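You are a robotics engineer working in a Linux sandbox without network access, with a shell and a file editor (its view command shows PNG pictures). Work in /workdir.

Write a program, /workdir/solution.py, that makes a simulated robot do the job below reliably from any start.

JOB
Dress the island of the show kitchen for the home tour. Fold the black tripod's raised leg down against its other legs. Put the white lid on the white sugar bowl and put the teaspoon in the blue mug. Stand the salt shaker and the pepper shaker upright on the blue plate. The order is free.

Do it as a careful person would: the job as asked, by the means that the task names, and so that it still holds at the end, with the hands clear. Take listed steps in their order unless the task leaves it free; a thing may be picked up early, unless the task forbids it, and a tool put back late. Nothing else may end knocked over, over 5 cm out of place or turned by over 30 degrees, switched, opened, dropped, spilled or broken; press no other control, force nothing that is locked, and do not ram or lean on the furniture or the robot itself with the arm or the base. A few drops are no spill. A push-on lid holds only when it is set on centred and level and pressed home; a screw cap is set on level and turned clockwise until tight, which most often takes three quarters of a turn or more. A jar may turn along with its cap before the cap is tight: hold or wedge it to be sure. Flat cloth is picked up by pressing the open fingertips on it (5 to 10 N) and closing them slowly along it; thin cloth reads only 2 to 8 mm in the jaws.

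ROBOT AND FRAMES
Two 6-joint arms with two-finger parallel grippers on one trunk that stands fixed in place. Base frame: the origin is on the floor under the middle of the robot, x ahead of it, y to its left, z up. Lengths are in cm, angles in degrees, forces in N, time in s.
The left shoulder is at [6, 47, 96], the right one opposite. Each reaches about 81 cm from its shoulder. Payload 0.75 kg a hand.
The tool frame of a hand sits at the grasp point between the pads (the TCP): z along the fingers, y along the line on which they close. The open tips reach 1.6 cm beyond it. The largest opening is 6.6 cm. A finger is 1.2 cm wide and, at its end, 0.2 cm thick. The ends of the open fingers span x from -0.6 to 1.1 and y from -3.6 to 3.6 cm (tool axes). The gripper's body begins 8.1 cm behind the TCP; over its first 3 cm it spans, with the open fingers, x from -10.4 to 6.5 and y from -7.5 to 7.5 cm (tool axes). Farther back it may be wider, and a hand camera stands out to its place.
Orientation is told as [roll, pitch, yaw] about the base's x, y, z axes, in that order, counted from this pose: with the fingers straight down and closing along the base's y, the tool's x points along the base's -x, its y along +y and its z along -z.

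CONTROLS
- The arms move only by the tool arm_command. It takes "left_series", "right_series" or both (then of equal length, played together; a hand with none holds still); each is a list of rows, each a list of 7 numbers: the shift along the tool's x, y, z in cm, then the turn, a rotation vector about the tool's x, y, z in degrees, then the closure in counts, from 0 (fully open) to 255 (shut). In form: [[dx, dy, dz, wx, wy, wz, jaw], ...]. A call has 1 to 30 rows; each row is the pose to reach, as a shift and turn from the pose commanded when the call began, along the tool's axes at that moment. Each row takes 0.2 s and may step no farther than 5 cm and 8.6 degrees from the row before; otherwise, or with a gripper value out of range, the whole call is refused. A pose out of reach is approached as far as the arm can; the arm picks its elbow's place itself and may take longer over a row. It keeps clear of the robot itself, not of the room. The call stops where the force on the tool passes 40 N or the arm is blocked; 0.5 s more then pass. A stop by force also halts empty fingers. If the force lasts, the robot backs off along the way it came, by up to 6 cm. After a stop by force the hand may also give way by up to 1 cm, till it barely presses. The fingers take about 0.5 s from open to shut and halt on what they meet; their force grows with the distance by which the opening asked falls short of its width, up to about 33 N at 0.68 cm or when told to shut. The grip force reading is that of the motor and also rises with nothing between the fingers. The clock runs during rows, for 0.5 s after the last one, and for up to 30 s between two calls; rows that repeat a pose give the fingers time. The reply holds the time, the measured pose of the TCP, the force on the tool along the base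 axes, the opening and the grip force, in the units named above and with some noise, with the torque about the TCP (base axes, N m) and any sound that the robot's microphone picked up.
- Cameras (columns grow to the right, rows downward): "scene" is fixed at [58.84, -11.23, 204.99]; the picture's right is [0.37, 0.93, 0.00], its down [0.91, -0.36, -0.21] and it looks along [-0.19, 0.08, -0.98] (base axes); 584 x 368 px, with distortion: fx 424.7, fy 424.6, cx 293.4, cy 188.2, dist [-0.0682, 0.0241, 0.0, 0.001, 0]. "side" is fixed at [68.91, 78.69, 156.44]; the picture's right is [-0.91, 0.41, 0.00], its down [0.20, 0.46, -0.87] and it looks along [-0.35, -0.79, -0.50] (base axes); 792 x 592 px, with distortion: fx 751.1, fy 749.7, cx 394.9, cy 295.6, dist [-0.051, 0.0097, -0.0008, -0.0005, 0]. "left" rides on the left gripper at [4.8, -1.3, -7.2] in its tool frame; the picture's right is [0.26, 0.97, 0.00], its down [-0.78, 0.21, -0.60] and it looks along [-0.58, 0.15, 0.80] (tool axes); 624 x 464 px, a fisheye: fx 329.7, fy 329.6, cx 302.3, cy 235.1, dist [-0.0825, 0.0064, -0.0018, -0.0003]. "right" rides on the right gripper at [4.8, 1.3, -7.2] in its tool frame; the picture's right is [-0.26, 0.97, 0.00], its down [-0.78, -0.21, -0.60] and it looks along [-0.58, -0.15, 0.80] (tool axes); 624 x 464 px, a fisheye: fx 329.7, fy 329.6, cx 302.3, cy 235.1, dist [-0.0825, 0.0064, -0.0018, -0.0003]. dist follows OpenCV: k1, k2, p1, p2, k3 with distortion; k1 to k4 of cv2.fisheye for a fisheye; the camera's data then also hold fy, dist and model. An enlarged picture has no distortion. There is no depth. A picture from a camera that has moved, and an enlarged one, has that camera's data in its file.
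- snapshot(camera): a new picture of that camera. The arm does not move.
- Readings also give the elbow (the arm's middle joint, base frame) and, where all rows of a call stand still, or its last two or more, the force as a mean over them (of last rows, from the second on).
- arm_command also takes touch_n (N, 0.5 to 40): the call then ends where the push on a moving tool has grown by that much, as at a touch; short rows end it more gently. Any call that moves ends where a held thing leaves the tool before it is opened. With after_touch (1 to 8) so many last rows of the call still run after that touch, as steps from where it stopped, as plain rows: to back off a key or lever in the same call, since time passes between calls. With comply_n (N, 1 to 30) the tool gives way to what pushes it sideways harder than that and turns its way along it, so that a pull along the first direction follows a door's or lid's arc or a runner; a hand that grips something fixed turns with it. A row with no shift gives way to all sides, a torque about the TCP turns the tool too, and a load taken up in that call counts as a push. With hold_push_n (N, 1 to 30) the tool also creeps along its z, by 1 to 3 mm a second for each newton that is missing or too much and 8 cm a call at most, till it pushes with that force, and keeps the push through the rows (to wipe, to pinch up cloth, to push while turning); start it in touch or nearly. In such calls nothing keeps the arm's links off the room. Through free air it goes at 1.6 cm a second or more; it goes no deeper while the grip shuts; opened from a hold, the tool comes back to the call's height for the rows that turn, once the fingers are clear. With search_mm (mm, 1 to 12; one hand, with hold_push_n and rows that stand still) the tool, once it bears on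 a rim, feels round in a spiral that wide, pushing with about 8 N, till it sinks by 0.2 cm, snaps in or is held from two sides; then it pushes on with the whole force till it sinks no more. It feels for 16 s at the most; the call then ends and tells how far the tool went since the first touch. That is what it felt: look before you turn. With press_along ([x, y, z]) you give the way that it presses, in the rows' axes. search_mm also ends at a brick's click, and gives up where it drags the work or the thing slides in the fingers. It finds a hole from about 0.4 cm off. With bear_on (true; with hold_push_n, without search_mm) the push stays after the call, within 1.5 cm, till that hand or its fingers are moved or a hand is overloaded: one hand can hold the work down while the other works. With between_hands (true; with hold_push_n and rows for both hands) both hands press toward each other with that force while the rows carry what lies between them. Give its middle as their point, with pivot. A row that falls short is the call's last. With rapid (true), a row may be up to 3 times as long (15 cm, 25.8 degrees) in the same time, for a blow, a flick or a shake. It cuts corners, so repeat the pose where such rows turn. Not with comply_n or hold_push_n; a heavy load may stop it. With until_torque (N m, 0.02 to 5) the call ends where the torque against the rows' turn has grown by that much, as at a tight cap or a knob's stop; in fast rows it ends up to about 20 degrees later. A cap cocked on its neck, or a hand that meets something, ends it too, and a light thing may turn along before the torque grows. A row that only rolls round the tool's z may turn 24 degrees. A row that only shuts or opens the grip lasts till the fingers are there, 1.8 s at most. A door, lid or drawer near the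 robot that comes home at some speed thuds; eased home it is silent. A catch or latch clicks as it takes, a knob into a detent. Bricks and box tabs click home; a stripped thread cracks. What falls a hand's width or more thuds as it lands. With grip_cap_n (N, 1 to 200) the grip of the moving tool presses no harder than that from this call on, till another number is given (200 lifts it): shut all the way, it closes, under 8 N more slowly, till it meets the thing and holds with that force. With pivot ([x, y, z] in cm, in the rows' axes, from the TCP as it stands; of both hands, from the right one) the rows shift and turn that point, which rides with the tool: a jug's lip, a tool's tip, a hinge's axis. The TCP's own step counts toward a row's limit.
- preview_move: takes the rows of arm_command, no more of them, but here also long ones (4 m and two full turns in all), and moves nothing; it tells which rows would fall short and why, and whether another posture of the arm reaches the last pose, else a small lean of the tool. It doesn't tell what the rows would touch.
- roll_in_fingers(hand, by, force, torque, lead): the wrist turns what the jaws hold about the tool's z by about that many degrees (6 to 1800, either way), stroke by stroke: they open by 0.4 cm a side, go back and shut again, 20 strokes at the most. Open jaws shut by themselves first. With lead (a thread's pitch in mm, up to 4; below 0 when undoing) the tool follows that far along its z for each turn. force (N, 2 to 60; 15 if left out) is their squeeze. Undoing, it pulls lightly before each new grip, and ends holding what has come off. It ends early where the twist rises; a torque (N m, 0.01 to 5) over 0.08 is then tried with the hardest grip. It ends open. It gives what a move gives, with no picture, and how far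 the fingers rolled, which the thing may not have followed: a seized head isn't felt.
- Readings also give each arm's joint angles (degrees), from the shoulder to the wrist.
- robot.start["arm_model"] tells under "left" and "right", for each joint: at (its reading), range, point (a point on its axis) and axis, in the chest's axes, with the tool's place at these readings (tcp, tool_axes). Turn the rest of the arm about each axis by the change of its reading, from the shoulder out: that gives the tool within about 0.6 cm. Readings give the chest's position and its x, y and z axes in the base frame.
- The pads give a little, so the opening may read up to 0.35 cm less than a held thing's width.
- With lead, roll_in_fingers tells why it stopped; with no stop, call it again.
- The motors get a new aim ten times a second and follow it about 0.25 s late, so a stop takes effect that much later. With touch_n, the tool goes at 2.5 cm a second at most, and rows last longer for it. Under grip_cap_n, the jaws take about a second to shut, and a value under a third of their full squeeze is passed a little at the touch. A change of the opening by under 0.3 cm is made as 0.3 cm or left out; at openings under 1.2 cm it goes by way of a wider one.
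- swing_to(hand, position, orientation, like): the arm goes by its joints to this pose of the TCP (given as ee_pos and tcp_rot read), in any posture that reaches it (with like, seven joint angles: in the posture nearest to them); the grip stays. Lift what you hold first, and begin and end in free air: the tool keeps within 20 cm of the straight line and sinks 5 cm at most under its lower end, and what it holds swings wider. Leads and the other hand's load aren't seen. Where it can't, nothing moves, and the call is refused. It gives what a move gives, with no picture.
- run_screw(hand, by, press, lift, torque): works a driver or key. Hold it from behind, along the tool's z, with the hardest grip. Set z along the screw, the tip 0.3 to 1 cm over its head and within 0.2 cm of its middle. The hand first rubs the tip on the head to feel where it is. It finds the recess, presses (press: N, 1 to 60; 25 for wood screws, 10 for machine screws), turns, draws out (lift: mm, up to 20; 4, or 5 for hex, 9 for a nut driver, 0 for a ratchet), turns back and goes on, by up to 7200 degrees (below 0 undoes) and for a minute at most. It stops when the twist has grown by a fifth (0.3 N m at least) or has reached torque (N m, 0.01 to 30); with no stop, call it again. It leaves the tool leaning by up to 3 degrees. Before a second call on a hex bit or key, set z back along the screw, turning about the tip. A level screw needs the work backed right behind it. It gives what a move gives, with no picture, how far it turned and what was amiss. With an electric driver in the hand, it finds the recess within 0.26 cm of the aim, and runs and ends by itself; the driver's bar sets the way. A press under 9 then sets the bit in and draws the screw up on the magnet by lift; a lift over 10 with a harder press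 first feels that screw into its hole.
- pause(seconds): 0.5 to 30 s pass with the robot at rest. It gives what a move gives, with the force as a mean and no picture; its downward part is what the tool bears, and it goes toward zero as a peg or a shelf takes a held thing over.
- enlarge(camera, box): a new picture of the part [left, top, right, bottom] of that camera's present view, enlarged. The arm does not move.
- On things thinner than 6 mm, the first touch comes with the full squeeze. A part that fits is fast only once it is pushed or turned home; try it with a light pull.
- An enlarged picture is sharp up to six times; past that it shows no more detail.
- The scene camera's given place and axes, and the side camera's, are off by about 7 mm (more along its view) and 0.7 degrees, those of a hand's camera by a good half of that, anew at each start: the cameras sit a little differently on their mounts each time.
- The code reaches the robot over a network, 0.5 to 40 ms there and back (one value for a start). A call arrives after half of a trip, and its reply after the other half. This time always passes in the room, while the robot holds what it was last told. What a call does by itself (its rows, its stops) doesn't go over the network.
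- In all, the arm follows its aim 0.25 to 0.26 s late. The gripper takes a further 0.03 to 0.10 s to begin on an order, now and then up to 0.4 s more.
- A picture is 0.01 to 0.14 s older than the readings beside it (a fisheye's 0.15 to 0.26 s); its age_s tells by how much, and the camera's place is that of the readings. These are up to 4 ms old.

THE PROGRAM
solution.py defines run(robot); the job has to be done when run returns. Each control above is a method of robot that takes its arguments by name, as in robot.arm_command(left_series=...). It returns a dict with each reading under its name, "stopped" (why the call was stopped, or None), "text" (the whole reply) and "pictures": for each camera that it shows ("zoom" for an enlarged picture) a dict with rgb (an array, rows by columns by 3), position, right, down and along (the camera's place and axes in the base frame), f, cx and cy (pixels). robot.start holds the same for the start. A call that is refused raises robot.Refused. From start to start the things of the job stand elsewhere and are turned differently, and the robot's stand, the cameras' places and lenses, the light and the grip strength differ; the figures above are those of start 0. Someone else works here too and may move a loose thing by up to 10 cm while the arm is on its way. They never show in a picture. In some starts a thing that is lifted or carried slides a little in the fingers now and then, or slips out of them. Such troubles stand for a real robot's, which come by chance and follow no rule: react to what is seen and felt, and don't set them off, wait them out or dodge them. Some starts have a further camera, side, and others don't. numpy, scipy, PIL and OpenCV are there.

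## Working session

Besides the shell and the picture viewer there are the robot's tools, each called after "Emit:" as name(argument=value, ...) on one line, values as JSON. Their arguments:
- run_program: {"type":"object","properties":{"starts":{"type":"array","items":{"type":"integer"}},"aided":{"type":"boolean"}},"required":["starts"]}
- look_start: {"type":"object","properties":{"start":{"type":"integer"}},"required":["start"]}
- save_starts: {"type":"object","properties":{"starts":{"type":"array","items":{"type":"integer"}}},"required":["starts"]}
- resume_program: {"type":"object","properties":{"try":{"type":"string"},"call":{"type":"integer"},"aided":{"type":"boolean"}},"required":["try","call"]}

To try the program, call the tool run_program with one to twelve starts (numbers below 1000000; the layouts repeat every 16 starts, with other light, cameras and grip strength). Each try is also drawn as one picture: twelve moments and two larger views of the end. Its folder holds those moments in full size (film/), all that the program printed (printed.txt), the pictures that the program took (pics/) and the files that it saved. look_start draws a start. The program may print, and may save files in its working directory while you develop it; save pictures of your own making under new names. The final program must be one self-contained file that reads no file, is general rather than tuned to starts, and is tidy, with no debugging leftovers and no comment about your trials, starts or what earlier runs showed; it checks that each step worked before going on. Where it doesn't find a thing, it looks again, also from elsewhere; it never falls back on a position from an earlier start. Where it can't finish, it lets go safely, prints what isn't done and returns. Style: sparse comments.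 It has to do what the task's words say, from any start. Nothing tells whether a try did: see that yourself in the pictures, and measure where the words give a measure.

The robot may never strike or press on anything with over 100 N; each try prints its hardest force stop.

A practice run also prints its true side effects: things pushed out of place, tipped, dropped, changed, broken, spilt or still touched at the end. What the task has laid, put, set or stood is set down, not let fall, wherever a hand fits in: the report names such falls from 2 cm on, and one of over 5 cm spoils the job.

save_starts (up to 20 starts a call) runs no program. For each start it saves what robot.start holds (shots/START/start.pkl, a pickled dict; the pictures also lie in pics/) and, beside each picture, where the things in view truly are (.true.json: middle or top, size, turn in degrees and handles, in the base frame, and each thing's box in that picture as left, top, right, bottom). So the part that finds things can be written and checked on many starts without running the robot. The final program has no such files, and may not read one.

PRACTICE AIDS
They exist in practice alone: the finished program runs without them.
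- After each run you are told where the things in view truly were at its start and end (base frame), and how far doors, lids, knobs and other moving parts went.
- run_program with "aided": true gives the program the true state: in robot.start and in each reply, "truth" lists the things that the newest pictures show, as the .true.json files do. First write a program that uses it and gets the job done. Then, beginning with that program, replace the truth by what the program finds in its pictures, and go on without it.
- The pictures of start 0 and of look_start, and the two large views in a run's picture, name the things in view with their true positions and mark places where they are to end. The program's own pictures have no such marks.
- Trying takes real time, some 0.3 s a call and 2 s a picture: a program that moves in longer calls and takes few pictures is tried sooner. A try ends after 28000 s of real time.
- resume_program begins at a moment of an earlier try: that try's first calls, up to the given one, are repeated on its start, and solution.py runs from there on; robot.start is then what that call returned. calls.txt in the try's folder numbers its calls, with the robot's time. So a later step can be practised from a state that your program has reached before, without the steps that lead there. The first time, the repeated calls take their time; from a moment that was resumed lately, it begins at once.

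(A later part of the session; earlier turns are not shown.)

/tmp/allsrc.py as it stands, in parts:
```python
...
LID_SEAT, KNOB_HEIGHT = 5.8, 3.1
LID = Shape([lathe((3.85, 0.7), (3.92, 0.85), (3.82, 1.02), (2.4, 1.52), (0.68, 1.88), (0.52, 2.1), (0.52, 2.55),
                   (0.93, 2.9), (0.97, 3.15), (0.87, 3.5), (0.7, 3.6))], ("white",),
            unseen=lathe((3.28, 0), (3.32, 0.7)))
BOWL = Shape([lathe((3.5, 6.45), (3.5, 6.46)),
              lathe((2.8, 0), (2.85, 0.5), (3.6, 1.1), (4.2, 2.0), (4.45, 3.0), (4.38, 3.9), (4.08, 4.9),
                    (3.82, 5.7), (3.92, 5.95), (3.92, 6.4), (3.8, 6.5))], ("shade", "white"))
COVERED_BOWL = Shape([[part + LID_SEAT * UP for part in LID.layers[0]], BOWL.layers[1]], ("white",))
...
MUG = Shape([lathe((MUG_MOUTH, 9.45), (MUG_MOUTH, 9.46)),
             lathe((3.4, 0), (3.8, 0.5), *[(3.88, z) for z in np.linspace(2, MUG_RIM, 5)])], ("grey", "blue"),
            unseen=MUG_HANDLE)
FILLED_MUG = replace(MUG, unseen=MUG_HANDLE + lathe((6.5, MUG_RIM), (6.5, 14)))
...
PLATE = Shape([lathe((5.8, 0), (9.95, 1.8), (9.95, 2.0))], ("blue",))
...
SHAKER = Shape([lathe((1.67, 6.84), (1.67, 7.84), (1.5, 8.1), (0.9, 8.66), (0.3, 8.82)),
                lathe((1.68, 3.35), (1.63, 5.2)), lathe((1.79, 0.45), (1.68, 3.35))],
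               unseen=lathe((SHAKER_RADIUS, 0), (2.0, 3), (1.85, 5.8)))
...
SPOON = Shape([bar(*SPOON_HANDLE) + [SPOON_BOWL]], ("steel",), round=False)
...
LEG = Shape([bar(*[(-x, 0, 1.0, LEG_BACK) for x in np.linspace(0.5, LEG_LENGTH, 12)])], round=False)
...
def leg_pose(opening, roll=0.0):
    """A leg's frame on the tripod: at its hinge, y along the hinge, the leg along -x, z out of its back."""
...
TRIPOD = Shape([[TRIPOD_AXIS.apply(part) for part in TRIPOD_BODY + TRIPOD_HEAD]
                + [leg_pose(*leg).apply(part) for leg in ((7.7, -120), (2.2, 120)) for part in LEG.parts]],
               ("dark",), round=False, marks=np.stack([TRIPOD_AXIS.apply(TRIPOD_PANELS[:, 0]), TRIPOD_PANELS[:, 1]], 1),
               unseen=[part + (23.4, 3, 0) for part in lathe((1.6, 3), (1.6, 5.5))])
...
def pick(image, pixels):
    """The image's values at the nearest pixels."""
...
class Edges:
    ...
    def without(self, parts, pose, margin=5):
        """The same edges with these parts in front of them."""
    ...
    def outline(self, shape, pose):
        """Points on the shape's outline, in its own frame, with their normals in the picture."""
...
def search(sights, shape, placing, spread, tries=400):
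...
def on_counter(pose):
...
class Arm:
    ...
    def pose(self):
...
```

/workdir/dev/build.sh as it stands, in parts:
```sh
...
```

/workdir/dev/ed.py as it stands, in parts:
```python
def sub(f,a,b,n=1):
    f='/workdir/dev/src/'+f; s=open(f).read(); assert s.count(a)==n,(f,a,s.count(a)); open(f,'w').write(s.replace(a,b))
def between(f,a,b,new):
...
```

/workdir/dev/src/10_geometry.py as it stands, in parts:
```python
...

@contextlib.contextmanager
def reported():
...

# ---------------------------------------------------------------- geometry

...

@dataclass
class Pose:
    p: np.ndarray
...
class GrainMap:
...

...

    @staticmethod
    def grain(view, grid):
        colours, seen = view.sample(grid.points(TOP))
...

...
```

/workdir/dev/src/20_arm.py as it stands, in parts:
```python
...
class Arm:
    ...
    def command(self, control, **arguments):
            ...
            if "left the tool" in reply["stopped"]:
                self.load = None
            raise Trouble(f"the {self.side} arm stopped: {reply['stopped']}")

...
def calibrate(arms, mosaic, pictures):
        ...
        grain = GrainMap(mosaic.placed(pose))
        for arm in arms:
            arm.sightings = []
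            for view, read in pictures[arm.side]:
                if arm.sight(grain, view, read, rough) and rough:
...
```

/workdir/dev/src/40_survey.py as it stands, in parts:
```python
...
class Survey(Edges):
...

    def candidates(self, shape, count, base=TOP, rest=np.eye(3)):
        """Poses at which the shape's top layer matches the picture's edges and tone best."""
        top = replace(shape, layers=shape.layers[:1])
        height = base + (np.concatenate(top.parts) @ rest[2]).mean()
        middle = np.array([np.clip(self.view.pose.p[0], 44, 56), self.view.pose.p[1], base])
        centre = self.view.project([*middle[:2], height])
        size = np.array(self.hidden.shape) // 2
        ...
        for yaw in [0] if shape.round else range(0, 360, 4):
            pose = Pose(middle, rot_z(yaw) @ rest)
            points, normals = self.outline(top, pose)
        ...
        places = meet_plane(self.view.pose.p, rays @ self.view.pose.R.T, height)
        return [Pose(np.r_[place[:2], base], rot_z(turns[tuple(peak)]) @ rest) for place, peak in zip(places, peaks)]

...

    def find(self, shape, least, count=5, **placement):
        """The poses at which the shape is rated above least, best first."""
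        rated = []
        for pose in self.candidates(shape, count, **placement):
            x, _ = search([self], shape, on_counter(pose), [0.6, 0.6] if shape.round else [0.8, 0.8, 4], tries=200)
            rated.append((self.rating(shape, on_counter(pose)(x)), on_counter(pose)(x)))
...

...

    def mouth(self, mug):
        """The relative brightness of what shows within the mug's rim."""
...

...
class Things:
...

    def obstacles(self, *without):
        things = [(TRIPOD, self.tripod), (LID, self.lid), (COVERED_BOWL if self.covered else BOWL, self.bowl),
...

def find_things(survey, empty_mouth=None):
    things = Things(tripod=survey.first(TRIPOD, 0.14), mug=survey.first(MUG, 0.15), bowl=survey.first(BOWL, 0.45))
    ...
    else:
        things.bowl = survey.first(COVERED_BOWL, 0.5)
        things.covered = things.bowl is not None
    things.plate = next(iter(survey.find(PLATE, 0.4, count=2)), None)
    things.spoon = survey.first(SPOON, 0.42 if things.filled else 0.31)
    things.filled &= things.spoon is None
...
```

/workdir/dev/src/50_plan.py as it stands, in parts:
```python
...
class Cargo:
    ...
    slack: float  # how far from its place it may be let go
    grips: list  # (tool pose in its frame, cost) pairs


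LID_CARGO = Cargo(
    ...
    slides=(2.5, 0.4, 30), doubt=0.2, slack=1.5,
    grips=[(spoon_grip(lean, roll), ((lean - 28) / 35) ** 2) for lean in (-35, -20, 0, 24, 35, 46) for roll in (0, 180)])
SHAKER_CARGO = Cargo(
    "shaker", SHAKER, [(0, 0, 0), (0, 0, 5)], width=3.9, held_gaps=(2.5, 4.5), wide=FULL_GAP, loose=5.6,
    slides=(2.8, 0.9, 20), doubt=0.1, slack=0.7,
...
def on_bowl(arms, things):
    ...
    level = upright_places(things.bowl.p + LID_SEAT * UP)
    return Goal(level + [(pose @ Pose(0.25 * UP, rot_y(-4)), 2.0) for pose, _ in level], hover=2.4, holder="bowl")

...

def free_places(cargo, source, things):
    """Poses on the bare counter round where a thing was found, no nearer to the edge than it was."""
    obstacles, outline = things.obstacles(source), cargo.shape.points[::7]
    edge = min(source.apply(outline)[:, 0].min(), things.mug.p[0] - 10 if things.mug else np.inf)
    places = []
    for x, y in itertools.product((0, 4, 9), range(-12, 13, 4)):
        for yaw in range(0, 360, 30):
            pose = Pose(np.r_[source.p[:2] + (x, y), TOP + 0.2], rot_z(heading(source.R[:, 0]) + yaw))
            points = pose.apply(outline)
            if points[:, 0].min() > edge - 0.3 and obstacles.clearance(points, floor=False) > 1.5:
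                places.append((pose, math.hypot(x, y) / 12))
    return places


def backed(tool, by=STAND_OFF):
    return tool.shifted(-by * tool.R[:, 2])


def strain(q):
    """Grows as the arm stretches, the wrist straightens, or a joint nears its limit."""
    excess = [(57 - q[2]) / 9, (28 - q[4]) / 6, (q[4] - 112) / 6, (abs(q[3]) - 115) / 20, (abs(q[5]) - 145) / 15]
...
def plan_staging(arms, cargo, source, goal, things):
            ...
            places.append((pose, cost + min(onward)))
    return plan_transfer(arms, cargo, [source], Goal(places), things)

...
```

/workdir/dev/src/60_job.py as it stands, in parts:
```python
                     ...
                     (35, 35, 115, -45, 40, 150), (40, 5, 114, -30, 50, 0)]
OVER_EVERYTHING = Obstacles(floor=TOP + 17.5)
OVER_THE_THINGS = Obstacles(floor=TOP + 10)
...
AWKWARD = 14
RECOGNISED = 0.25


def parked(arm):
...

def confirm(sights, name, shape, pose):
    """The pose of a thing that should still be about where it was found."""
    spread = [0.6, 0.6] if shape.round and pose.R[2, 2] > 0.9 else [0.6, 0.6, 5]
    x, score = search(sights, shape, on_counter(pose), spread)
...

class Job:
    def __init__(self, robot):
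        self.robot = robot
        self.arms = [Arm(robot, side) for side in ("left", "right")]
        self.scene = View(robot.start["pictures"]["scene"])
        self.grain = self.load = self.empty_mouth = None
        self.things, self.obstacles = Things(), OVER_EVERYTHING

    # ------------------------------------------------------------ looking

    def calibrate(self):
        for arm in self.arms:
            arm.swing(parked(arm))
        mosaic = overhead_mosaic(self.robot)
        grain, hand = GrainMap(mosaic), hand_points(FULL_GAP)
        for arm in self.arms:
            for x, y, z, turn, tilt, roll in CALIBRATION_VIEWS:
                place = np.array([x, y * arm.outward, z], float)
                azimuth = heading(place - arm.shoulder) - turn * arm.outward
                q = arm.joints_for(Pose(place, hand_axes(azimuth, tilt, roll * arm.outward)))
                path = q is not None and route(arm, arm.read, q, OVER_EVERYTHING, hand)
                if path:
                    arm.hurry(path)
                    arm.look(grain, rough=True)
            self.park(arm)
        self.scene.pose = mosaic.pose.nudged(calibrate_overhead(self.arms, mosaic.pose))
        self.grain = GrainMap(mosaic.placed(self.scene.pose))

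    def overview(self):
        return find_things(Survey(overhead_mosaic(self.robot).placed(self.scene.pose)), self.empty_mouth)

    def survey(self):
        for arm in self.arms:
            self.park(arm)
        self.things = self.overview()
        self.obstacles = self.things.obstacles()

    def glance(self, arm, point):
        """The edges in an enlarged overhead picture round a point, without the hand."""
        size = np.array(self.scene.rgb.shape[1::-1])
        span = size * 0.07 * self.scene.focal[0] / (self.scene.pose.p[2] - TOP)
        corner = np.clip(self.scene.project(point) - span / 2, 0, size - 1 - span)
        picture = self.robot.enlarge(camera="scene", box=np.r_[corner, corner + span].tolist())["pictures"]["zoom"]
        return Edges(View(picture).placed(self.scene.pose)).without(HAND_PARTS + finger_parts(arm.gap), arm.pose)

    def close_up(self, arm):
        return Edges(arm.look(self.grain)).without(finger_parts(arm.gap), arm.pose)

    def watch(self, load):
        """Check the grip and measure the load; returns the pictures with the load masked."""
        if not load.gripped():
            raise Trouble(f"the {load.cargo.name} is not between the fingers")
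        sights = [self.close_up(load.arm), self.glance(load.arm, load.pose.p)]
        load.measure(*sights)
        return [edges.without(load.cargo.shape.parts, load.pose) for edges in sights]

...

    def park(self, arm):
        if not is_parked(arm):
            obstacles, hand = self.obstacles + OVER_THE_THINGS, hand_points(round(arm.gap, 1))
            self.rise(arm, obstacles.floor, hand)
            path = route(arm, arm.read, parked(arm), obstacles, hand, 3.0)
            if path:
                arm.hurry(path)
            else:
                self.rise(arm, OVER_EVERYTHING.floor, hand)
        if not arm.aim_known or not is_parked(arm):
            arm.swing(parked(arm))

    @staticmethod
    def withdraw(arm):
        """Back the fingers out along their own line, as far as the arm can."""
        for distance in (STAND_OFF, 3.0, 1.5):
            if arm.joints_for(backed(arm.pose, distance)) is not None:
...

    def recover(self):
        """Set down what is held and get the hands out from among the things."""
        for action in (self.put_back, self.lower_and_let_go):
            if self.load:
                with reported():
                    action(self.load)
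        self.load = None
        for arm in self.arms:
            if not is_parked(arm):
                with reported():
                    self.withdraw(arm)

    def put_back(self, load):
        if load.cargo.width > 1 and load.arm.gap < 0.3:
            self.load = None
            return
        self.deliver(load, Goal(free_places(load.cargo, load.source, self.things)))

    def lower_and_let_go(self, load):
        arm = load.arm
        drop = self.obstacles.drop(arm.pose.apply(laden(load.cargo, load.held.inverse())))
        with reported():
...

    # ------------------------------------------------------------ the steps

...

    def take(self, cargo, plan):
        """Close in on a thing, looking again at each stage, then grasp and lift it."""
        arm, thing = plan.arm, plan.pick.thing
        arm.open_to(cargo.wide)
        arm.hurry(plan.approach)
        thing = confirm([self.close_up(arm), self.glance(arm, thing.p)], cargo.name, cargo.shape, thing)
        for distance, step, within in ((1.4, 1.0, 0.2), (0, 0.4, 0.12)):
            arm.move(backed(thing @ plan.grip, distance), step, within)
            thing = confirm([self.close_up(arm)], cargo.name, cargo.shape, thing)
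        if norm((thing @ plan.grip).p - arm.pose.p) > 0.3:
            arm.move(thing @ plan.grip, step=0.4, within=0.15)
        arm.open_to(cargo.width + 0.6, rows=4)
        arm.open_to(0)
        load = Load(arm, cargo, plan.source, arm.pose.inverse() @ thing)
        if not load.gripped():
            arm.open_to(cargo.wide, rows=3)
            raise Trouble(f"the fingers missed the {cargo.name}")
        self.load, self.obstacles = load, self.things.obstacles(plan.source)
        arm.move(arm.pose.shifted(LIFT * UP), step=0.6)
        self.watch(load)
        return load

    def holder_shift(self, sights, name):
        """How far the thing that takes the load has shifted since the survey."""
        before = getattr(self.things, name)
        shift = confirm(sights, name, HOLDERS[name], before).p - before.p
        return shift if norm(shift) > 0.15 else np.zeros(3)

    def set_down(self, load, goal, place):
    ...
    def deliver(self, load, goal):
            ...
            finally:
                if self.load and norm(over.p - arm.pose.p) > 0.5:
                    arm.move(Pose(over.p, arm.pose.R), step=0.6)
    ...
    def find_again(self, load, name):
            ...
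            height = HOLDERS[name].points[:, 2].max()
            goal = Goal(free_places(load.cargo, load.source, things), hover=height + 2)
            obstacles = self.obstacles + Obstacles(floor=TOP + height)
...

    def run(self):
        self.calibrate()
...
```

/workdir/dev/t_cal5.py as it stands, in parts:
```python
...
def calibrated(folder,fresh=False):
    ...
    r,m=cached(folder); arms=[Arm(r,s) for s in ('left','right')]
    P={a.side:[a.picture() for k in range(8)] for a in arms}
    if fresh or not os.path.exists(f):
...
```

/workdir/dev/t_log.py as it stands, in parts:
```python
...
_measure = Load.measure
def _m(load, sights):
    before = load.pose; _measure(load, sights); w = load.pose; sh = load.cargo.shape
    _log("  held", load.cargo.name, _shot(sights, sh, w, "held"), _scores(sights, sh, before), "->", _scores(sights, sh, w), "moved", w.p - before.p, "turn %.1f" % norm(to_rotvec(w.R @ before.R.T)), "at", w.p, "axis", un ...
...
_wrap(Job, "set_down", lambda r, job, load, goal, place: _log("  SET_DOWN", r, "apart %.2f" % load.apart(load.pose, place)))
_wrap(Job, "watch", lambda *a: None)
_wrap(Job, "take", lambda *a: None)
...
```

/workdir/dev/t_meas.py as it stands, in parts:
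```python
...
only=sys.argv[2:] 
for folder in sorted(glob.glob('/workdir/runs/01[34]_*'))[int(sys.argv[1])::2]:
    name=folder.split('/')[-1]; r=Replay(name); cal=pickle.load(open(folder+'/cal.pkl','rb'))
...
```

```bash
cd /workdir/dev; cat > /tmp/e3.py <<'EOF'
import sys; sys.path.insert(0,'/workdir/dev')
from ed import *
sub('40_survey.py','''        height = base + (np.concatenate(top.parts) @ rest[2]).mean()
        middle = np.array([np.clip(self.view.pose.p[0], 44, 56), self.view.pose.p[1], base])
''','''        middle = np.array([np.clip(self.view.pose.p[0], 44, 56), self.view.pose.p[1], TOP])
        height = TOP + self.outline(top, Pose(middle))[0][:, 2].mean()
''')
sub('40_survey.py','def candidates(self, shape, count, base=TOP, rest=np.eye(3)):','def candidates(self, shape, count):')
sub('40_survey.py','pose = Pose(middle, rot_z(yaw) @ rest)','pose = Pose(middle, rot_z(yaw))')
sub('40_survey.py','[Pose(np.r_[place[:2], base], rot_z(turns[tuple(peak)]) @ rest) for','[Pose(np.r_[place[:2], TOP], rot_z(turns[tuple(peak)])) for')
sub('40_survey.py','def find(self, shape, least, count=5, **placement):','def find(self, shape, least, count=5):')
sub('40_survey.py','self.candidates(shape, count, **placement)','self.candidates(shape, count)')
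EOF
python /tmp/e3.py; cat > t_tmp.py <<'EOF'
from lib import *
def resting(shape, turn): return Pose(-(shape.points @ turn[2]).min() * UP, turn)
L=[Pose(np.zeros(3))] + [resting(SPOON, rot_y(tilt) @ rot_x(180)) for tilt in (-7.1, 4.4)]
for folder in sorted(glob.glob('/workdir/runs/01[34]_*'))[int(sys.argv[1])::2]:
    name=folder.split('/')[-1]; out=[]
    recs=[(int(f[-7:-4]),pickle.load(open(f,'rb'))) for f in sorted(glob.glob(folder+'/v*.pkl'))]
    for (n,d),(n2,d2) in zip(recs,recs[1:]):
        if d['shape']=='SPOON' and d['tag']!='held' and d['view']['fisheye'] and not d2['view']['fisheye'] and d2['shape']=='SPOON':
            e,p,_=edges_of(name,n); e2,_,_=edges_of(name,n2)
            out.append('#%d '%n+' '.join('%.2f'%search([e,e2],SPOON,on_counter(p@l),[.6,.6,5])[1] for l in L))
    print(name,*out,sep=' | ',flush=True)
EOF
(python t_tmp.py 0 > /tmp/p0.txt 2>&1 & python t_tmp.py 1 > /tmp/p1.txt 2>&1; wait); cat /tmp/p0.txt /tmp/p1.txt; cat t_things.py
```

```text
013_start16 | #24 0.78 0.66 0.56
014_start17 | #24 0.11 0.11 0.08 | #27 0.67 0.67 0.66
014_start19 | #24 0.39 0.38 0.33
014_start21 | #24 0.07 0.10 0.12 | #27 0.57 0.55 0.36
014_start23 | #14 0.45 0.45 0.41
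014_start26 | #24 0.69 0.68 0.41 | #37 0.57 0.49 0.38
014_start28 | #24 0.67 0.59 0.49
013_start24 | #36 0.67 0.68 0.51 | #51 0.46 0.48 0.43
014_start18 | #36 0.69 0.63 0.52 | #73 0.76 0.72 0.61
014_start20 | #24 0.71 0.59 0.48 | #31 0.05 0.03 0.04 | #34 0.57 0.53 0.40
014_start22 | #24 0.68 0.58 0.44
014_start25 | #24 0.59 0.52 0.41 | #69 0.56 0.58 0.39 | #74 0.55 0.46 0.32 | #79 0.56 0.51 0.39
014_start27 | #24 0.74 0.59 0.51
014_start29 | #24 0.74 0.60 0.40
import sys,time; sys.path.insert(0,'/workdir/dev')
from lib import *
for i in range(int(sys.argv[1]),16,2):
    D=load(FOLD[i]); t=time.time(); S=Survey(D['m']); th=find_things(S); t=time.time()-t
    pickle.dump(th,open(f'/workdir/dev/th{i}.pkl','wb'))
    im=bgr(S.view.rgb).copy(); g=Grid(.1)
    for x,y,r,top in th.obstacles().posts: cv2.circle(im,tuple(int(v) for v in g.cells([x,y])[::-1]),int(r*10),(0,0,255) if top>TOP+11.9 else (0,255,0),2)
    cv2.imwrite(f'/tmp/c{i}.png',im)
    print(i,round(t,1),len(th.clutter.posts),[k for k,v in th.__dict__.items() if v is None],len(th.shakers),flush=True)
```

```bash
cd /workdir/dev; cat > /tmp/e4.py <<'EOF'
import sys; sys.path.insert(0,'/workdir/dev')
from ed import *
between('10_geometry.py','@contextlib.contextmanager','# ---------------------------------------------------------------- geometry','''# A picture that cannot be evaluated ends a step in the same way.
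MISHAPS = (Trouble, ValueError, IndexError, cv2.error)


@contextlib.contextmanager
def reported():
    try:
        yield
    except MISHAPS as mishap:
        print(f"Going on although {mishap}")


''')
# survey
sub('40_survey.py','''    def mouth(self, mug):''','''    def bowl_and_lid(self, covered):
        """The bowl's body and the lid on it, each fitted by itself."""
        seat = on_counter(covered.shifted(LID_SEAT * UP))
        lid = seat(search([self], LID, seat, [1.0, 1.0])[0])
        body, stand = replace(BOWL, layers=BOWL.layers[1:]), on_counter(covered)
        return stand(search([self.without(LID.parts, lid, 2)], body, stand, [1.0, 1.0])[0]), lid

    def mouth(self, mug):''')
sub('40_survey.py','''    else:
        things.bowl = survey.first(COVERED_BOWL, 0.5)
        things.covered = things.bowl is not None
''','''    elif covered := survey.first(COVERED_BOWL, 0.45):
        things.bowl, lid = survey.bowl_and_lid(covered)
        things.covered = norm((lid.p - things.bowl.p)[:2]) < 0.3
        things.lid = None if things.covered else lid.shifted(0.3 * UP)
''')
between('40_survey.py','    def obstacles(self, *without):','def find_things(','''    def complete(self):
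        needed = (self.tripod, self.bowl, self.lid or self.covered, self.mug, self.spoon or self.filled, self.plate)
        return all(needed) and len(self.shakers) == 2

    def add_missing(self, other):
        for name, *details in (["tripod", "opening"], ["bowl", "covered"], ["lid"], ["mug"], ["spoon"], ["plate"]):
            if getattr(self, name) is None:
                vars(self).update({key: getattr(other, key) for key in (name, *details)})
        new = [shaker for shaker in other.shakers if all(norm(shaker.p - old.p) > 3.5 for old in self.shakers)]
        self.shakers = (self.shakers + new)[:2]

    def bodies(self, *without):
        things = [(TRIPOD, self.tripod), (LID, self.lid), (COVERED_BOWL if self.covered else BOWL, self.bowl),
                  (FILLED_MUG if self.filled else MUG, self.mug), (SPOON, self.spoon), (PLATE, self.plate),
                  *[(SHAKER, shaker) for shaker in self.shakers]]
        if self.tripod and all(self.tripod is not other for other in without):
            things += [(LEG, self.tripod @ leg_pose(self.opening + doubt)) for doubt in (-4, 5)]
        return [(shape, pose) for shape, pose in things if pose and all(pose is not other for other in without)]

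    def obstacles(self, *without):
        return sum(itertools.starmap(Obstacles.around, self.bodies(*without)), self.clutter)


''')
# plan
sub('50_plan.py','rot_y(-4)), 2.0)','rot_y(-4)), 1.0)')
sub('50_plan.py','''    grips: list  # (tool pose in its frame, cost) pairs
''','''    grips: list  # (tool pose in its frame, cost) pairs
    lies: tuple = (Pose(np.zeros(3)),)  # the ways in which it can rest, the usual one first
''')
sub('50_plan.py','''    grips=[(spoon_grip(lean, roll), ((lean - 28) / 35) ** 2) for lean in (-35, -20, 0, 24, 35, 46) for roll in (0, 180)])''',
'''    grips=[(spoon_grip(lean, roll), ((lean - 28) / 35) ** 2)
           for lean in (-35, -20, 0, 24, 35, 46) for roll in (0, 180)],
    lies=(Pose(np.zeros(3)), overturned(SPOON, -7.1), overturned(SPOON, 4.4)))''')
sub('50_plan.py','''@dataclass
class Cargo:''','''def overturned(shape, slope):
    axes = rot_y(slope) @ rot_x(180)
    return Pose(-(shape.points @ axes[2]).min() * UP, axes)


@dataclass
class Cargo:''')
between('50_plan.py','def free_places(','def backed(','''def free_places(cargo, source, things):
    """Poses on the bare counter round where a thing was found, and rather farther from the edge."""
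    obstacles, outline = things.obstacles(source), cargo.shape.points[::7]
    edge = min(source.apply(outline)[:, 0].min(), things.mug.p[0] - 10 if things.mug else np.inf)
    places = []
    for x, y in itertools.product((0, 4, 9), range(-12, 13, 4)):
        for yaw in range(0, 360, 30):
            pose = Pose(np.r_[source.p[:2] + (x, y), TOP + 0.2], rot_z(heading(source.R[:, 0]) + yaw))
            points = pose.apply(outline)
            inland = points[:, 0].min() - edge
            if inland > -0.3 and obstacles.clearance(points, floor=False) > 1.5:
                places.append((pose, math.hypot(x, y) / 12 + max(2 - inland, 0)))
    return places


def laid_down(cargo, places, **details):
    return Goal([(pose @ lie, cost) for pose, cost in places for lie in cargo.lies], **details)


''')
sub('50_plan.py','return plan_transfer(arms, cargo, [source], Goal(places), things)','return plan_transfer(arms, cargo, [source], laid_down(cargo, places), things)')

# job
f='60_job.py'
between(f,'def confirm(','@dataclass\nclass Load','''def confirm(sights, name, shape, *poses):
    """The pose of a thing that should still be about where it was found; the first of poses is likeliest."""
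    spread = np.array([0.6, 0.6] if shape.round else [0.6, 0.6, 5])
    fits = [search(sights, shape, on_counter(pose), spread) for pose in poses]
    best = max(range(len(poses)), key=lambda k: fits[k][1] + 0.07 * (k == 0))
    x, score = fits[best]
    if score < RECOGNISED or (np.abs(x) > 1.5 * spread).any():
        raise Moved(f"the {name} is not where it was")
    return on_counter(poses[best])(x), best


''') if 0 else None
between(f,'class Job:','    def overview(self):','''class Job:
    def __init__(self, robot):
        self.robot = robot
        self.arms = [Arm(robot, side) for side in ("left", "right")]
        self.scene = View(robot.start["pictures"]["scene"])
        self.grain = self.empty_mouth = None
        self.things, self.obstacles = Things(), OVER_EVERYTHING
        self.vain_searches = 0

    # ------------------------------------------------------------ looking

    def tour(self, arm, views):
        """Stop at each of these views that the arm can reach, high over the counter."""
        for x, y, z, turn, tilt, roll in views:
            place = np.array([x, y * arm.outward, z], float)
            azimuth = heading(place - arm.shoulder) - turn * arm.outward
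            q = arm.joints_for(Pose(place, hand_axes(azimuth, tilt, roll * arm.outward)))
            path = q is not None and route(arm, arm.read, q, OVER_EVERYTHING, hand_points(FULL_GAP))
            if path:
                with reported():
                    arm.hurry(path)
                    yield
        self.park(arm)

    def calibrate(self):
        for arm in self.arms:
            arm.swing(parked(arm))
        for _ in range(2):
            mosaic = overhead_mosaic(self.robot)
            pictures = [[arm.picture() for _ in self.tour(arm, CALIBRATION_VIEWS)] for arm in self.arms]
            self.scene.pose = calibrate(self.arms, mosaic, pictures)
            self.grain = GrainMap(mosaic.placed(self.scene.pose))
            if all(len(arm.sightings) > len(CALIBRATION_VIEWS) / 2 for arm in self.arms):
                return
        raise Trouble("the hand cameras cannot be located over the counter")

''')
sub('20_arm.py','''        for arm in arms:
            arm.sightings = []
            for view, read in pictures[arm.side]:''','''        for arm, its_pictures in zip(arms, pictures):
            arm.sightings = []
            for view, read in its_pictures:''')
between(f,'    def survey(self):','    def glance(','''    def survey(self):
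        """Find the things from above; for any that are missing, look again and then from the hands."""
        for arm in self.arms:
            self.park(arm)
        self.things = self.overview()
        if not self.things.complete():
            self.things = self.overview()
        if not self.things.complete() and self.vain_searches < 2:
            self.search_from_hands()
            self.vain_searches += not self.things.complete()
        self.obstacles = self.things.obstacles()

    def search_from_hands(self):
        for arm in self.arms:
            for _ in self.tour(arm, (view for view in SEARCH_VIEWS if not self.things.complete())):
                with reported():
                    close = self.close_up(arm)
                    close.view.rgb = close.view.rgb * (close.hidden == 0)[..., None]
                    survey = Survey(close.view)
                    for shape, pose in self.things.bodies():
                        survey.claim(shape, pose)
                    self.things.add_missing(find_things(survey))

''')
sub(f,'OVER_EVERYTHING = Obstacles(','SEARCH_VIEWS = [(42, 42, 116, 0, 0, 0), (42, 25, 116, 0, 0, 0), (36, 8, 116, 0, 0, 0), (35, 20, 115, 90, 40, -165),\n                (55, 20, 115, 0, 50, 150), (35, 35, 115, -45, 40, 150)]\nOVER_EVERYTHING = Obstacles(')
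between(f,'    def park(self, arm):','    @staticmethod\n    def withdraw','''    def park(self, arm):
        """Take a hand out of the overhead camera's view."""
        obstacles, hand = self.obstacles + OVER_THE_THINGS, hand_points(round(arm.gap, 1))
        for _ in range(3):
            with reported():
                if not is_parked(arm):
                    self.rise(arm, obstacles.floor, hand)
                    if path := route(arm, arm.read, parked(arm), obstacles, hand, 3.0):
                        arm.hurry(path)
                    else:
                        self.rise(arm, OVER_EVERYTHING.floor, hand)
                if not arm.aim_known or not is_parked(arm):
                    arm.swing(parked(arm))
                return

''')
between(f,'    def recover(self):','    # ------------------------------------------------------------ the steps','''    def recover(self):
        """Set down what is held and get the hands out from among the things."""
        for arm in self.arms:
            for action in (self.put_back, self.put_back, self.lower_and_let_go, self.lower_and_let_go, self.let_go):
                if arm.load:
                    with reported():
                        action(arm.load)
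            if not is_parked(arm):
                with reported():
                    self.withdraw(arm)

    def put_back(self, load):
        self.deliver(load, laid_down(load.cargo, free_places(load.cargo, load.source, self.things)))

    def lower_and_let_go(self, load):
        arm = load.arm
        drop = self.obstacles.drop(arm.pose.apply(laden(load.cargo, load.held.inverse())))
        arm.move(arm.pose.shifted(-max(drop - 0.2, 0) * UP), step=0.5, learn=False)
        self.let_go(load)

''')
between(f,'    def take(self, cargo, plan):','    def holder_shift','''    def take(self, cargo, plan):
        """Close in on a thing, looking again at each stage, then grasp and lift it."""
        arm, found = plan.arm, plan.pick.thing
        arm.open_to(cargo.wide)
        arm.hurry(plan.approach)
        sights = [self.close_up(arm), self.glance(arm, found.p)]
        lie = lie_of(sights, cargo, found)
        thing, grip = confirm(sights, cargo.name, cargo.shape, found @ lie), lie.inverse() @ plan.grip
        for distance, step, within in ((1.4, 1.0, 0.2), (0, 0.4, 0.12)):
            arm.move(backed(thing @ grip, distance), step, within)
            thing = confirm([self.close_up(arm)], cargo.name, cargo.shape, thing)
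        for deeper in (0, 0.3):
            tool = (thing @ grip).shifted(-deeper * UP)
            if deeper or norm(tool.p - arm.pose.p) > 0.3:
                arm.move(tool, step=0.4, within=0.15, learn=not deeper)
            arm.open_to(cargo.width + 0.6, rows=4)
            arm.open_to(0)
            load = Load(arm, cargo, plan.source, arm.pose.inverse() @ thing)
            if load.gripped():
                arm.load, self.obstacles = load, self.things.obstacles(plan.source)
                arm.move(arm.pose.shifted(LIFT * UP), step=0.6)
                self.watch(load)
                return load
            arm.open_to(cargo.wide, rows=3)
            thing = confirm([self.close_up(arm)], cargo.name, cargo.shape, thing)
        raise Trouble(f"the fingers missed the {cargo.name}")

''')
sub(f,'''@dataclass
class Load:''','''def lie_of(sights, cargo, found):
    """Which way up a thing lies; the usual way, unless another fits clearly better."""
    if len(cargo.lies) == 1:
        return cargo.lies[0]
    scores = [search(sights, cargo.shape, on_counter(found @ lie), [0.6, 0.6, 5])[1] for lie in cargo.lies]
    return cargo.lies[np.argmax([scores[0] + 0.07, *scores[1:]])]


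@dataclass
class Load:''')
sub(f,'[0.6, 0.6] if shape.round and pose.R[2, 2] > 0.9 else','[0.6, 0.6] if shape.round else')
sub(f,'if self.load and norm(over.p','if arm.load and norm(over.p')
sub(f,'''        self.load = None
        arm.open_to(cargo.loose''','''        arm.load = None
        arm.open_to(cargo.loose''')
sub(f,'goal = Goal(free_places(load.cargo, load.source, things), hover=height + 2)','goal = laid_down(load.cargo, free_places(load.cargo, load.source, things), hover=height + 2)')
sub(f,'''        if not load.gripped():
            raise Trouble(f"the {load.cargo.name} is not between the fingers")''','''        if not load.gripped():
            load.arm.load = load if load.arm.gap > load.cargo.width - 1.2 else None
            raise Trouble(f"the {load.cargo.name} has slipped in the fingers")''')
between(f,'    def run(self):','',"""    def work(self):
        tries = collections.Counter()
        while True:
            self.survey()
            steps = self.open_steps()
            name = next((name for name, action in steps.items() if action and tries[name] < MOST_TRIES), None)
            if name is None:
                return
            tries[name] += 1
            try:
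                steps[name]()
            except MISHAPS as mishap:
                print(f"Trying to {name}: {mishap}")
                self.recover()


def run(robot):
    job = Job(robot)
    with reported():
        job.calibrate()
        job.work()
    undone = job.open_steps()
    print("Not done: " + "; ".join(undone) if undone else "The island is dressed.")
""")
sub(f,'RECOGNISED = 0.25\n','RECOGNISED = 0.25\nMOST_TRIES = 5\n')
EOF
python /tmp/e4.py; grep -n "self.load" src/60_job.py
python - <<'EOF'
s=open('/workdir/dev/t_log.py').read()
s=s.replace('''def _m(load, sights):
    before = load.pose; _measure(load, sights);''','''def _m(load, *sights):
    before = load.pose; _measure(load, *sights);''')
s=s.replace('''_wrap(Job, "watch"''','''_wrap(None, "lie_of", lambda r, sights, cargo, found: len(cargo.lies) > 1 and _log("  LIE", [l is r for l in cargo.lies].index(True), np.array([search(sights, cargo.shape, on_counter(found @ l), [0.6, 0.6, 5])[1] for l in cargo.lies])))
_wrap(Job, "search_from_hands", lambda r, job: _log("HAND SEARCH", job.things.complete()))
_wrap(Job, "watch"''')
open('/workdir/dev/t_log.py','w').write(s)
s=open('/workdir/dev/t_cal5.py').read()
s=s.replace("P={a.side:[a.picture() for k in range(8)] for a in arms}","P=[[a.picture() for k in range(8)] for a in arms]")
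open('/workdir/dev/t_cal5.py','w').write(s)
EOF
./build.sh dev/t_log.py; (python t_things.py 0 > /tmp/p0.txt 2>&1 & python t_things.py 1 > /tmp/p1.txt 2>&1; wait); cat /tmp/p0.txt /tmp/p1.txt
```

```text
0 15.9 1 [] 2
2 15.8 13 [] 2
4 15.3 11 [] 2
6 14.3 4 [] 2
8 16.5 5 [] 2
10 15.6 8 [] 2
12 10.2 11 [] 2
14 13.5 9 [] 2
1 14.4 13 [] 2
3 16.0 15 [] 2
5 14.4 5 [] 2
7 15.2 5 [] 2
9 15.4 13 [] 2
11 16.2 11 [] 2
13 13.4 8 [] 2
15 12.6 10 [] 2
```

```bash
cd /workdir/dev; cat > /tmp/e5.py <<'EOF'
import sys; sys.path.insert(0,'/workdir/dev')
from ed import *
sub('60_job.py','''            load.arm.load = load if load.arm.gap > load.cargo.width - 1.2 else None
''','''            if load.cargo.shape.round and load.arm.gap < 0.3:
                load.arm.load = None
''')
EOF
python /tmp/e5.py
cat > t_sab.py <<'EOF'


# ---- deliberate faults (development only)
_SAB = collections.Counter()
_on_bowl, _in_mug = on_bowl, in_mug
def on_bowl(arms, things):
    g = _on_bowl(arms, things); _SAB["lid"] += 1
    if _SAB["lid"] == 1:
        _log("SABOTAGE lid"); g.places = [(p.shifted([0.3, 0.6, 0.6]), c) for p, c in g.places]
    return g
def in_mug(arms, things):
    _SAB["spoon"] += 1
    if _SAB["spoon"] > 1: return _in_mug(arms, things)
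    _log("SABOTAGE spoon"); places = []; obs = things.obstacles(things.spoon)
    for pose, cost in free_places(SPOON_CARGO, things.spoon, things):
        flipped = pose @ Pose(np.zeros(3), rot_x(180))
        tip = flipped.apply([7, 0, 0]); R = flipped.R @ rot_y(-55)
        if obs.clearance(pose.apply(SPOON.points), floor=False) > 2.5:
            places.append((Pose(np.r_[tip[:2], TOP + 0.2] - R @ [7, 0, 0.97], R), cost))
    return Goal(places, hover=2.0)
_overview = Job.overview
def _ov(job):
    t = _overview(job)
    if t.filled and _SAB["hide"] < 2 and t.loose_shakers():
        _SAB["hide"] += 1; s = t.loose_shakers()[0]; t.shakers = [x for x in t.shakers if x is not s]; _log("SABOTAGE hide shaker", s.p)
    if t.covered and _SAB["hides"] < 2 and _SAB["spoon"] == 1:
        _SAB["hides"] += 1; _log("SABOTAGE hide spoon", t.spoon and t.spoon.p); t.spoon = None
    return t
Job.overview = _ov
EOF
./build.sh dev/t_log.py dev/t_sab.py; cat > t_tmp.py <<'EOF'
import sys; sys.path.insert(0,'/workdir')
from lib import *
import solution as S
for i in (1,2,7,14):
    D=load(FOLD[i]); th=pickle.load(open(f'/workdir/dev/th{i}.pkl','rb')); arms=arms_of(D)
    for a in arms: a.read=parked(a)
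    th.opening=0; S._SAB.clear()
    g=S.in_mug(arms,th); T=plan_transfer(arms,SPOON_CARGO,[th.spoon],g,th); print(i,len(g.places),T and (T.cost,T.place.thing.p,T.place.thing.R[:,2],T.place.thing.R[:,0]))
    for a in arms:
        print([a.joints_for(Pose(np.array([x,y*a.outward,z],float),hand_axes(heading(np.array([x,y*a.outward,z])-a.shoulder)-tu*a.outward,ti,ro*a.outward))) is not None for x,y,z,tu,ti,ro in SEARCH_VIEWS])
EOF
python t_tmp.py; rm -f log.txt
```

```text
1 106 (np.float64(4.669421881036811), array([ 46.63, -27.14,  97.99]), array([-0.72,  0.39, -0.57]), array([ 0.5 , -0.28, -0.82]))
[True, True, False, True, True, True]
[True, True, False, True, True, True]
2 57 None
[True, True, False, True, True, True]
[True, True, False, True, True, True]
7 65 None
[True, True, False, True, True, True]
[True, True, False, True, True, True]
14 122 (np.float64(1.5089551735678295), array([ 37.82, -42.27,  97.99]), array([-0.33,  0.75, -0.57]), array([ 0.23, -0.53, -0.82]))
[True, True, False, True, True, True]
[True, True, False, True, True, True]
```

```bash
cd /workdir/dev; sed -i 's/(36, 8, 116, 0, 0, 0)/(36, 10, 115, 0, 10, 0)/' src/60_job.py; sed -i 's/for i in (1,2,7,14)/for i in (4,6,13)/' t_tmp.py; ./build.sh dev/t_log.py dev/t_sab.py; python t_tmp.py; rm -f log.txt
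```

```text
4 30 (np.float64(2.813889322639601), array([ 48.29, -32.81,  97.99]), array([-0.27, -0.77, -0.57]), array([ 0.19,  0.54, -0.82]))
[True, True, True, True, True, True]
[True, True, True, True, True, True]
6 101 (np.float64(2.1434013092551605), array([ 36.24, -35.05,  97.99]), array([ 0.03, -0.82, -0.57]), array([-0.02,  0.57, -0.82]))
[True, True, True, True, True, True]
[True, True, True, True, True, True]
13 94 None
[True, True, True, True, True, True]
[True, True, True, True, True, True]
```

Emit:
run_program(starts=[1,4,6,14])

```text
start 1: the program ran to its end; ended at 1107 s after 463 calls; force stops 0; side effects: none; picture: runs/016_start1/film.png
truly, at the start (base frame, cm): third tripod leg middle [33.1, -2.3, 102.1], turned to 45.0 degrees (shut 0.0, open 52.0); sugar bowl lid middle [35.0, -10.2, 93.3], turned -102.0 degrees; sugar bowl middle [65.8, -13.4, 94.7], turned -162.0 degrees; teaspoon middle [38.6, -25.4, 92.2], turned -60.0 degrees; pepper shaker middle [31.2, 17.7, 95.9], turned 135.0 degrees; side plate top [62.7, 28.7, 92.1], turned 133.0 degrees; salt shaker middle [42.2, 34.9, 95.9], turned 15.0 degrees; mug middle [42.0, -40.2, 96.2], turned -92.0 degrees; dial middle [57.5, -50.0, 96.3], turned to 0.0 degrees (shut 0.0, open 355.0); kitchen timer middle [57.5, -50.0, 93.2], turned -90.0 degrees; price card middle [57.5, -66.0, 96.2], turned -93.0 degrees; slice of bread middle [63.3, -33.5, 92.8]; toaster cancel button middle [67.5, -50.0, 95.3], slid to -0.0 (shut 0.0, open 0.2); side plate middle [63.4, -33.5, 92.5], turned -90.0 degrees; toaster browning dial middle [67.2, -56.0, 95.3], turned to 100.0 degrees (shut 0.0, open 250.0); side plate middle [62.7, 28.7, 92.5], turned 133.0 degrees
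truly, at the end (base frame, cm): third tripod leg middle [30.5, -1.5, 95.2], turned to -0.0 degrees (shut 0.0, open 52.0); sugar bowl lid middle [65.7, -13.4, 99.1], turned 167.0 degrees; sugar bowl middle [65.8, -13.4, 94.7], turned -162.0 degrees; teaspoon middle [44.4, -38.8, 98.7], turned 165.0 degrees; mug blue top [42.0, -38.4, 92.2], turned -92.0 degrees; pepper shaker middle [62.7, 25.8, 96.5], turned -165.0 degrees; side plate top [62.7, 28.7, 92.1], turned 133.0 degrees; salt shaker middle [61.4, 31.2, 96.5], turned 45.0 degrees; mug middle [42.0, -40.2, 96.2], turned -92.0 degrees; price card middle [57.5, -66.0, 96.2], turned -93.0 degrees; dial middle [57.5, -50.0, 96.3], turned to 0.0 degrees (shut 0.0, open 355.0)
truly, parts that move: third tripod leg turns from 0 (shut) to 52 (open) degrees: 45 at the start, -0 to 45 on the way, -0 at the end; dial turns from 0 (shut) to 355 (open) degrees: 0 at the start, 0 to 0 on the way, 0 at the end; toaster cancel button slides from 0 (shut) to 2 (open) mm: -0 at the start, -0 to -0 on the way, -0 at the end; toaster browning dial turns from 0 (shut) to 250 (open) degrees: 100 at the start, 100 to 100 on the way, 100 at the end; tripod extension slides from 0 (shut) to 150 (open) mm: 0 at the start, 0 to 0.1 on the way, 0 at the end; tripod thumb screw turns from 0 (shut) to 120 (open) degrees: 0 at the start, 0 to 0 on the way, 0 at the end; first tripod leg turns from 0 (shut) to 52 (open) degrees: 7.7 at the start, 7.1 to 7.7 on the way, 7.1 at the end; phone clamp jaw slides from 0 (shut) to 28 (open) mm: -0 at the start, -0 to -0 on the way, -0 at the end
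Trying to put the lid on the bowl: no safe way found to set the lid down
Going on although no safe way found to set the lid down
Going on although no safe way found to set the lid down
The island is dressed.

start 4: the program ran to its end; ended at 1206 s after 409 calls; force stops 0; side effects: none; picture: runs/016_start4/film.png
truly, at the start (base frame, cm): third tripod leg middle [43.1, -12.3, 102.1], turned to 45.0 degrees (shut 0.0, open 52.0); sugar bowl lid middle [54.9, -22.1, 93.3], turned 86.0 degrees; sugar bowl middle [71.6, -26.6, 94.7], turned 11.0 degrees; teaspoon middle [42.6, -32.7, 92.2], turned -79.0 degrees; mug blue top [54.7, -38.7, 92.2], turned -60.0 degrees; pepper shaker middle [46.7, 6.7, 95.9], turned 39.0 degrees; side plate top [66.1, 11.4, 92.1], turned -111.0 degrees; salt shaker middle [47.8, 26.2, 95.9], turned -112.0 degrees; second tripod leg middle [40.8, -12.8, 92.8], turned to 2.2 degrees (shut 0.0, open 52.0); first tripod leg middle [40.4, -8.5, 93.0], turned to 7.7 degrees (shut 0.0, open 52.0); mug middle [55.6, -40.2, 96.2], turned -60.0 degrees; phone tripod middle [59.1, -9.0, 94.8], turned 97.0 degrees
truly, at the end (base frame, cm): third tripod leg middle [40.5, -11.6, 95.2], turned to -0.0 degrees (shut 0.0, open 52.0); sugar bowl lid middle [71.5, -26.7, 99.1], turned 100.0 degrees; sugar bowl middle [71.6, -26.6, 94.7], turned 10.0 degrees; teaspoon middle [57.3, -38.7, 98.8], turned 180.0 degrees; mug blue top [54.7, -38.7, 92.2], turned -60.0 degrees; pepper shaker middle [65.9, 8.5, 96.5], turned 23.0 degrees; side plate top [66.1, 11.4, 92.1], turned -111.0 degrees; salt shaker middle [64.6, 13.7, 96.5], turned -55.0 degrees
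truly, parts that move: third tripod leg turns from 0 (shut) to 52 (open) degrees: 45 at the start, -0 to 45 on the way, -0 at the end; second tripod leg turns from 0 (shut) to 52 (open) degrees: 2.2 at the start, 1.1 to 2.2 on the way, 1.1 at the end; first tripod leg turns from 0 (shut) to 52 (open) degrees: 7.7 at the start, 7.5 to 7.7 on the way, 7.6 at the end; tripod extension slides from 0 (shut) to 150 (open) mm: 0 at the start, 0 to 0 on the way, 0 at the end; tripod thumb screw turns from 0 (shut) to 120 (open) degrees: 0 at the start, 0 to 0 on the way, 0 at the end; phone clamp jaw slides from 0 (shut) to 28 (open) mm: -0 at the start, -0 to -0 on the way, -0 at the end; tripod head turns from 0 (shut) to 85 (open) degrees: 85 at the start, 85 to 85 on the way, 85 at the end; dial turns from 0 (shut) to 355 (open) degrees: 0 at the start, 0 to 0 on the way, 0 at the end
The island is dressed.

start 6: the program ran to its end; ended at 1393 s after 478 calls; force stops 0; side effects: none; picture: runs/016_start6/film.png
truly, at the start (base frame, cm): third tripod leg middle [33.1, -2.3, 102.1], turned to 45.0 degrees (shut 0.0, open 52.0); sugar bowl lid middle [35.1, -11.0, 93.3], turned -137.0 degrees; sugar bowl middle [64.6, -14.1, 94.7], turned -94.0 degrees; teaspoon middle [36.7, -26.8, 92.2], turned -58.0 degrees; mug blue top [47.7, -38.8, 92.2], turned -95.0 degrees; pepper shaker middle [32.4, 17.9, 95.9], turned -85.0 degrees; side plate top [54.3, 33.0, 92.1], turned -8.0 degrees; salt shaker middle [31.7, 26.2, 95.9], turned -53.0 degrees; mug middle [47.5, -40.6, 96.2], turned -95.0 degrees; first tripod leg middle [30.4, 1.5, 93.0], turned to 7.7 degrees (shut 0.0, open 52.0); second tripod leg middle [30.8, -2.8, 92.8], turned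 to 2.2 degrees (shut 0.0, open 52.0); dial middle [57.5, -50.0, 96.3], turned to 0.0 degrees (shut 0.0, open 355.0); phone tripod middle [49.1, 1.0, 94.8], turned 97.0 degrees; kitchen timer middle [57.5, -50.0, 93.2], turned -90.0 degrees; price card middle [57.5, -66.0, 96.2], turned -93.0 degrees; tripod extension middle [54.0, 1.5, 95.1], slid to 0.0 (shut 0.0, open 15.0)
truly, at the end (base frame, cm): third tripod leg middle [30.5, -1.5, 95.2], turned to -0.0 degrees (shut 0.0, open 52.0); sugar bowl lid middle [64.7, -14.1, 99.1], turned 170.0 degrees; sugar bowl middle [64.6, -14.1, 94.7], turned -94.0 degrees; teaspoon middle [50.1, -40.2, 98.9], turned 147.0 degrees; mug blue top [47.7, -38.8, 92.2], turned -95.0 degrees; pepper shaker middle [53.0, 35.4, 96.5], turned -40.0 degrees; side plate top [54.3, 33.0, 92.1], turned -8.0 degrees; salt shaker middle [52.9, 30.4, 96.5], turned -24.0 degrees; price card middle [57.5, -66.0, 96.2], turned -93.0 degrees; mug middle [47.5, -40.6, 96.2], turned -95.0 degrees; dial middle [57.5, -50.0, 96.3], turned to 0.0 degrees (shut 0.0, open 355.0); kitchen timer middle [57.5, -50.0, 93.2], turned -90.0 degrees
truly, parts that move: third tripod leg turns from 0 (shut) to 52 (open) degrees: 45 at the start, -0 to 45 on the way, -0 at the end; first tripod leg turns from 0 (shut) to 52 (open) degrees: 7.7 at the start, 7.3 to 7.7 on the way, 7.3 at the end; second tripod leg turns from 0 (shut) to 52 (open) degrees: 2.2 at the start, 1 to 2.2 on the way, 1 at the end; dial turns from 0 (shut) to 355 (open) degrees: 0 at the start, 0 to 0 on the way, 0 at the end; tripod extension slides from 0 (shut) to 150 (open) mm: 0 at the start, 0 to 0.1 on the way, 0 at the end; toaster cancel button slides from 0 (shut) to 2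 (open) mm: -0 at the start, -0 to -0 on the way, -0 at the end; toaster browning dial turns from 0 (shut) to 250 (open) degrees: 100 at the start, 100 to 100 on the way, 100 at the end; tripod thumb screw turns from 0 (shut) to 120 (open) degrees: 0 at the start, 0 to 0 on the way, 0 at the end
The island is dressed.

start 14: the program ran to its end; ended at 961 s after 374 calls; force stops 0; side effects: none; picture: runs/016_start14/film.png
truly, at the start (base frame, cm): third tripod leg middle [33.1, -2.3, 102.1], turned to 45.0 degrees (shut 0.0, open 52.0); sugar bowl lid middle [42.8, -11.6, 93.3], turned 46.0 degrees; sugar bowl middle [57.5, -13.0, 94.7], turned -68.0 degrees; teaspoon middle [31.7, -34.7, 92.2], turned 112.0 degrees; mug blue top [45.4, -27.7, 92.2], turned -74.0 degrees; pepper shaker middle [32.4, 19.6, 95.9], turned -154.0 degrees; side plate top [56.3, 29.7, 92.1], turned -15.0 degrees; salt shaker middle [33.5, 40.6, 95.9], turned -51.0 degrees; first tripod leg middle [30.4, 1.5, 93.0], turned to 7.7 degrees (shut 0.0, open 52.0); second tripod leg middle [30.8, -2.8, 92.8], turned to 2.2 degrees (shut 0.0, open 52.0); mug middle [45.9, -29.4, 96.2], turned -74.0 degrees; phone tripod middle [49.1, 1.0, 94.8], turned 97.0 degrees; tripod extension middle [54.0, 1.5, 95.1], slid to 0.0 (shut 0.0, open 15.0); side plate middle [56.3, 29.7, 92.5], turned -15.0 degrees
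truly, at the end (base frame, cm): third tripod leg middle [30.5, -1.6, 95.2], turned to -0.0 degrees (shut 0.0, open 52.0); sugar bowl lid middle [57.6, -12.7, 99.6], turned 29.0 degrees; sugar bowl middle [57.5, -13.0, 94.7], turned -69.0 degrees; teaspoon middle [47.6, -26.6, 98.7], turned -150.0 degrees; pepper shaker middle [54.8, 27.0, 96.5], turned -109.0 degrees; side plate top [56.3, 29.7, 92.1], turned -15.0 degrees; salt shaker middle [54.9, 32.1, 96.5], turned -36.0 degrees; price card middle [57.5, -66.0, 96.2], turned -93.0 degrees; dial middle [57.5, -50.0, 96.3], turned to 0.0 degrees (shut 0.0, open 355.0)
truly, parts that move: third tripod leg turns from 0 (shut) to 52 (open) degrees: 45 at the start, -0 to 45 on the way, -0 at the end; first tripod leg turns from 0 (shut) to 52 (open) degrees: 7.7 at the start, 7.6 to 7.7 on the way, 7.7 at the end; second tripod leg turns from 0 (shut) to 52 (open) degrees: 2.2 at the start, 1.1 to 2.2 on the way, 1.1 at the end; tripod extension slides from 0 (shut) to 150 (open) mm: 0 at the start, 0 to 0 on the way, 0 at the end; dial turns from 0 (shut) to 355 (open) degrees: 0 at the start, 0 to 0 on the way, 0 at the end; tripod thumb screw turns from 0 (shut) to 120 (open) degrees: 0 at the start, 0 to 0 on the way, 0 at the end; phone clamp jaw slides from 0 (shut) to 28 (open) mm: -0 at the start, -0 to -0 on the way, -0 at the end; tripod head turns from 0 (shut) to 85 (open) degrees: 85 at the start, 85 to 85 on the way, 85 at the end
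The island is dressed.
```

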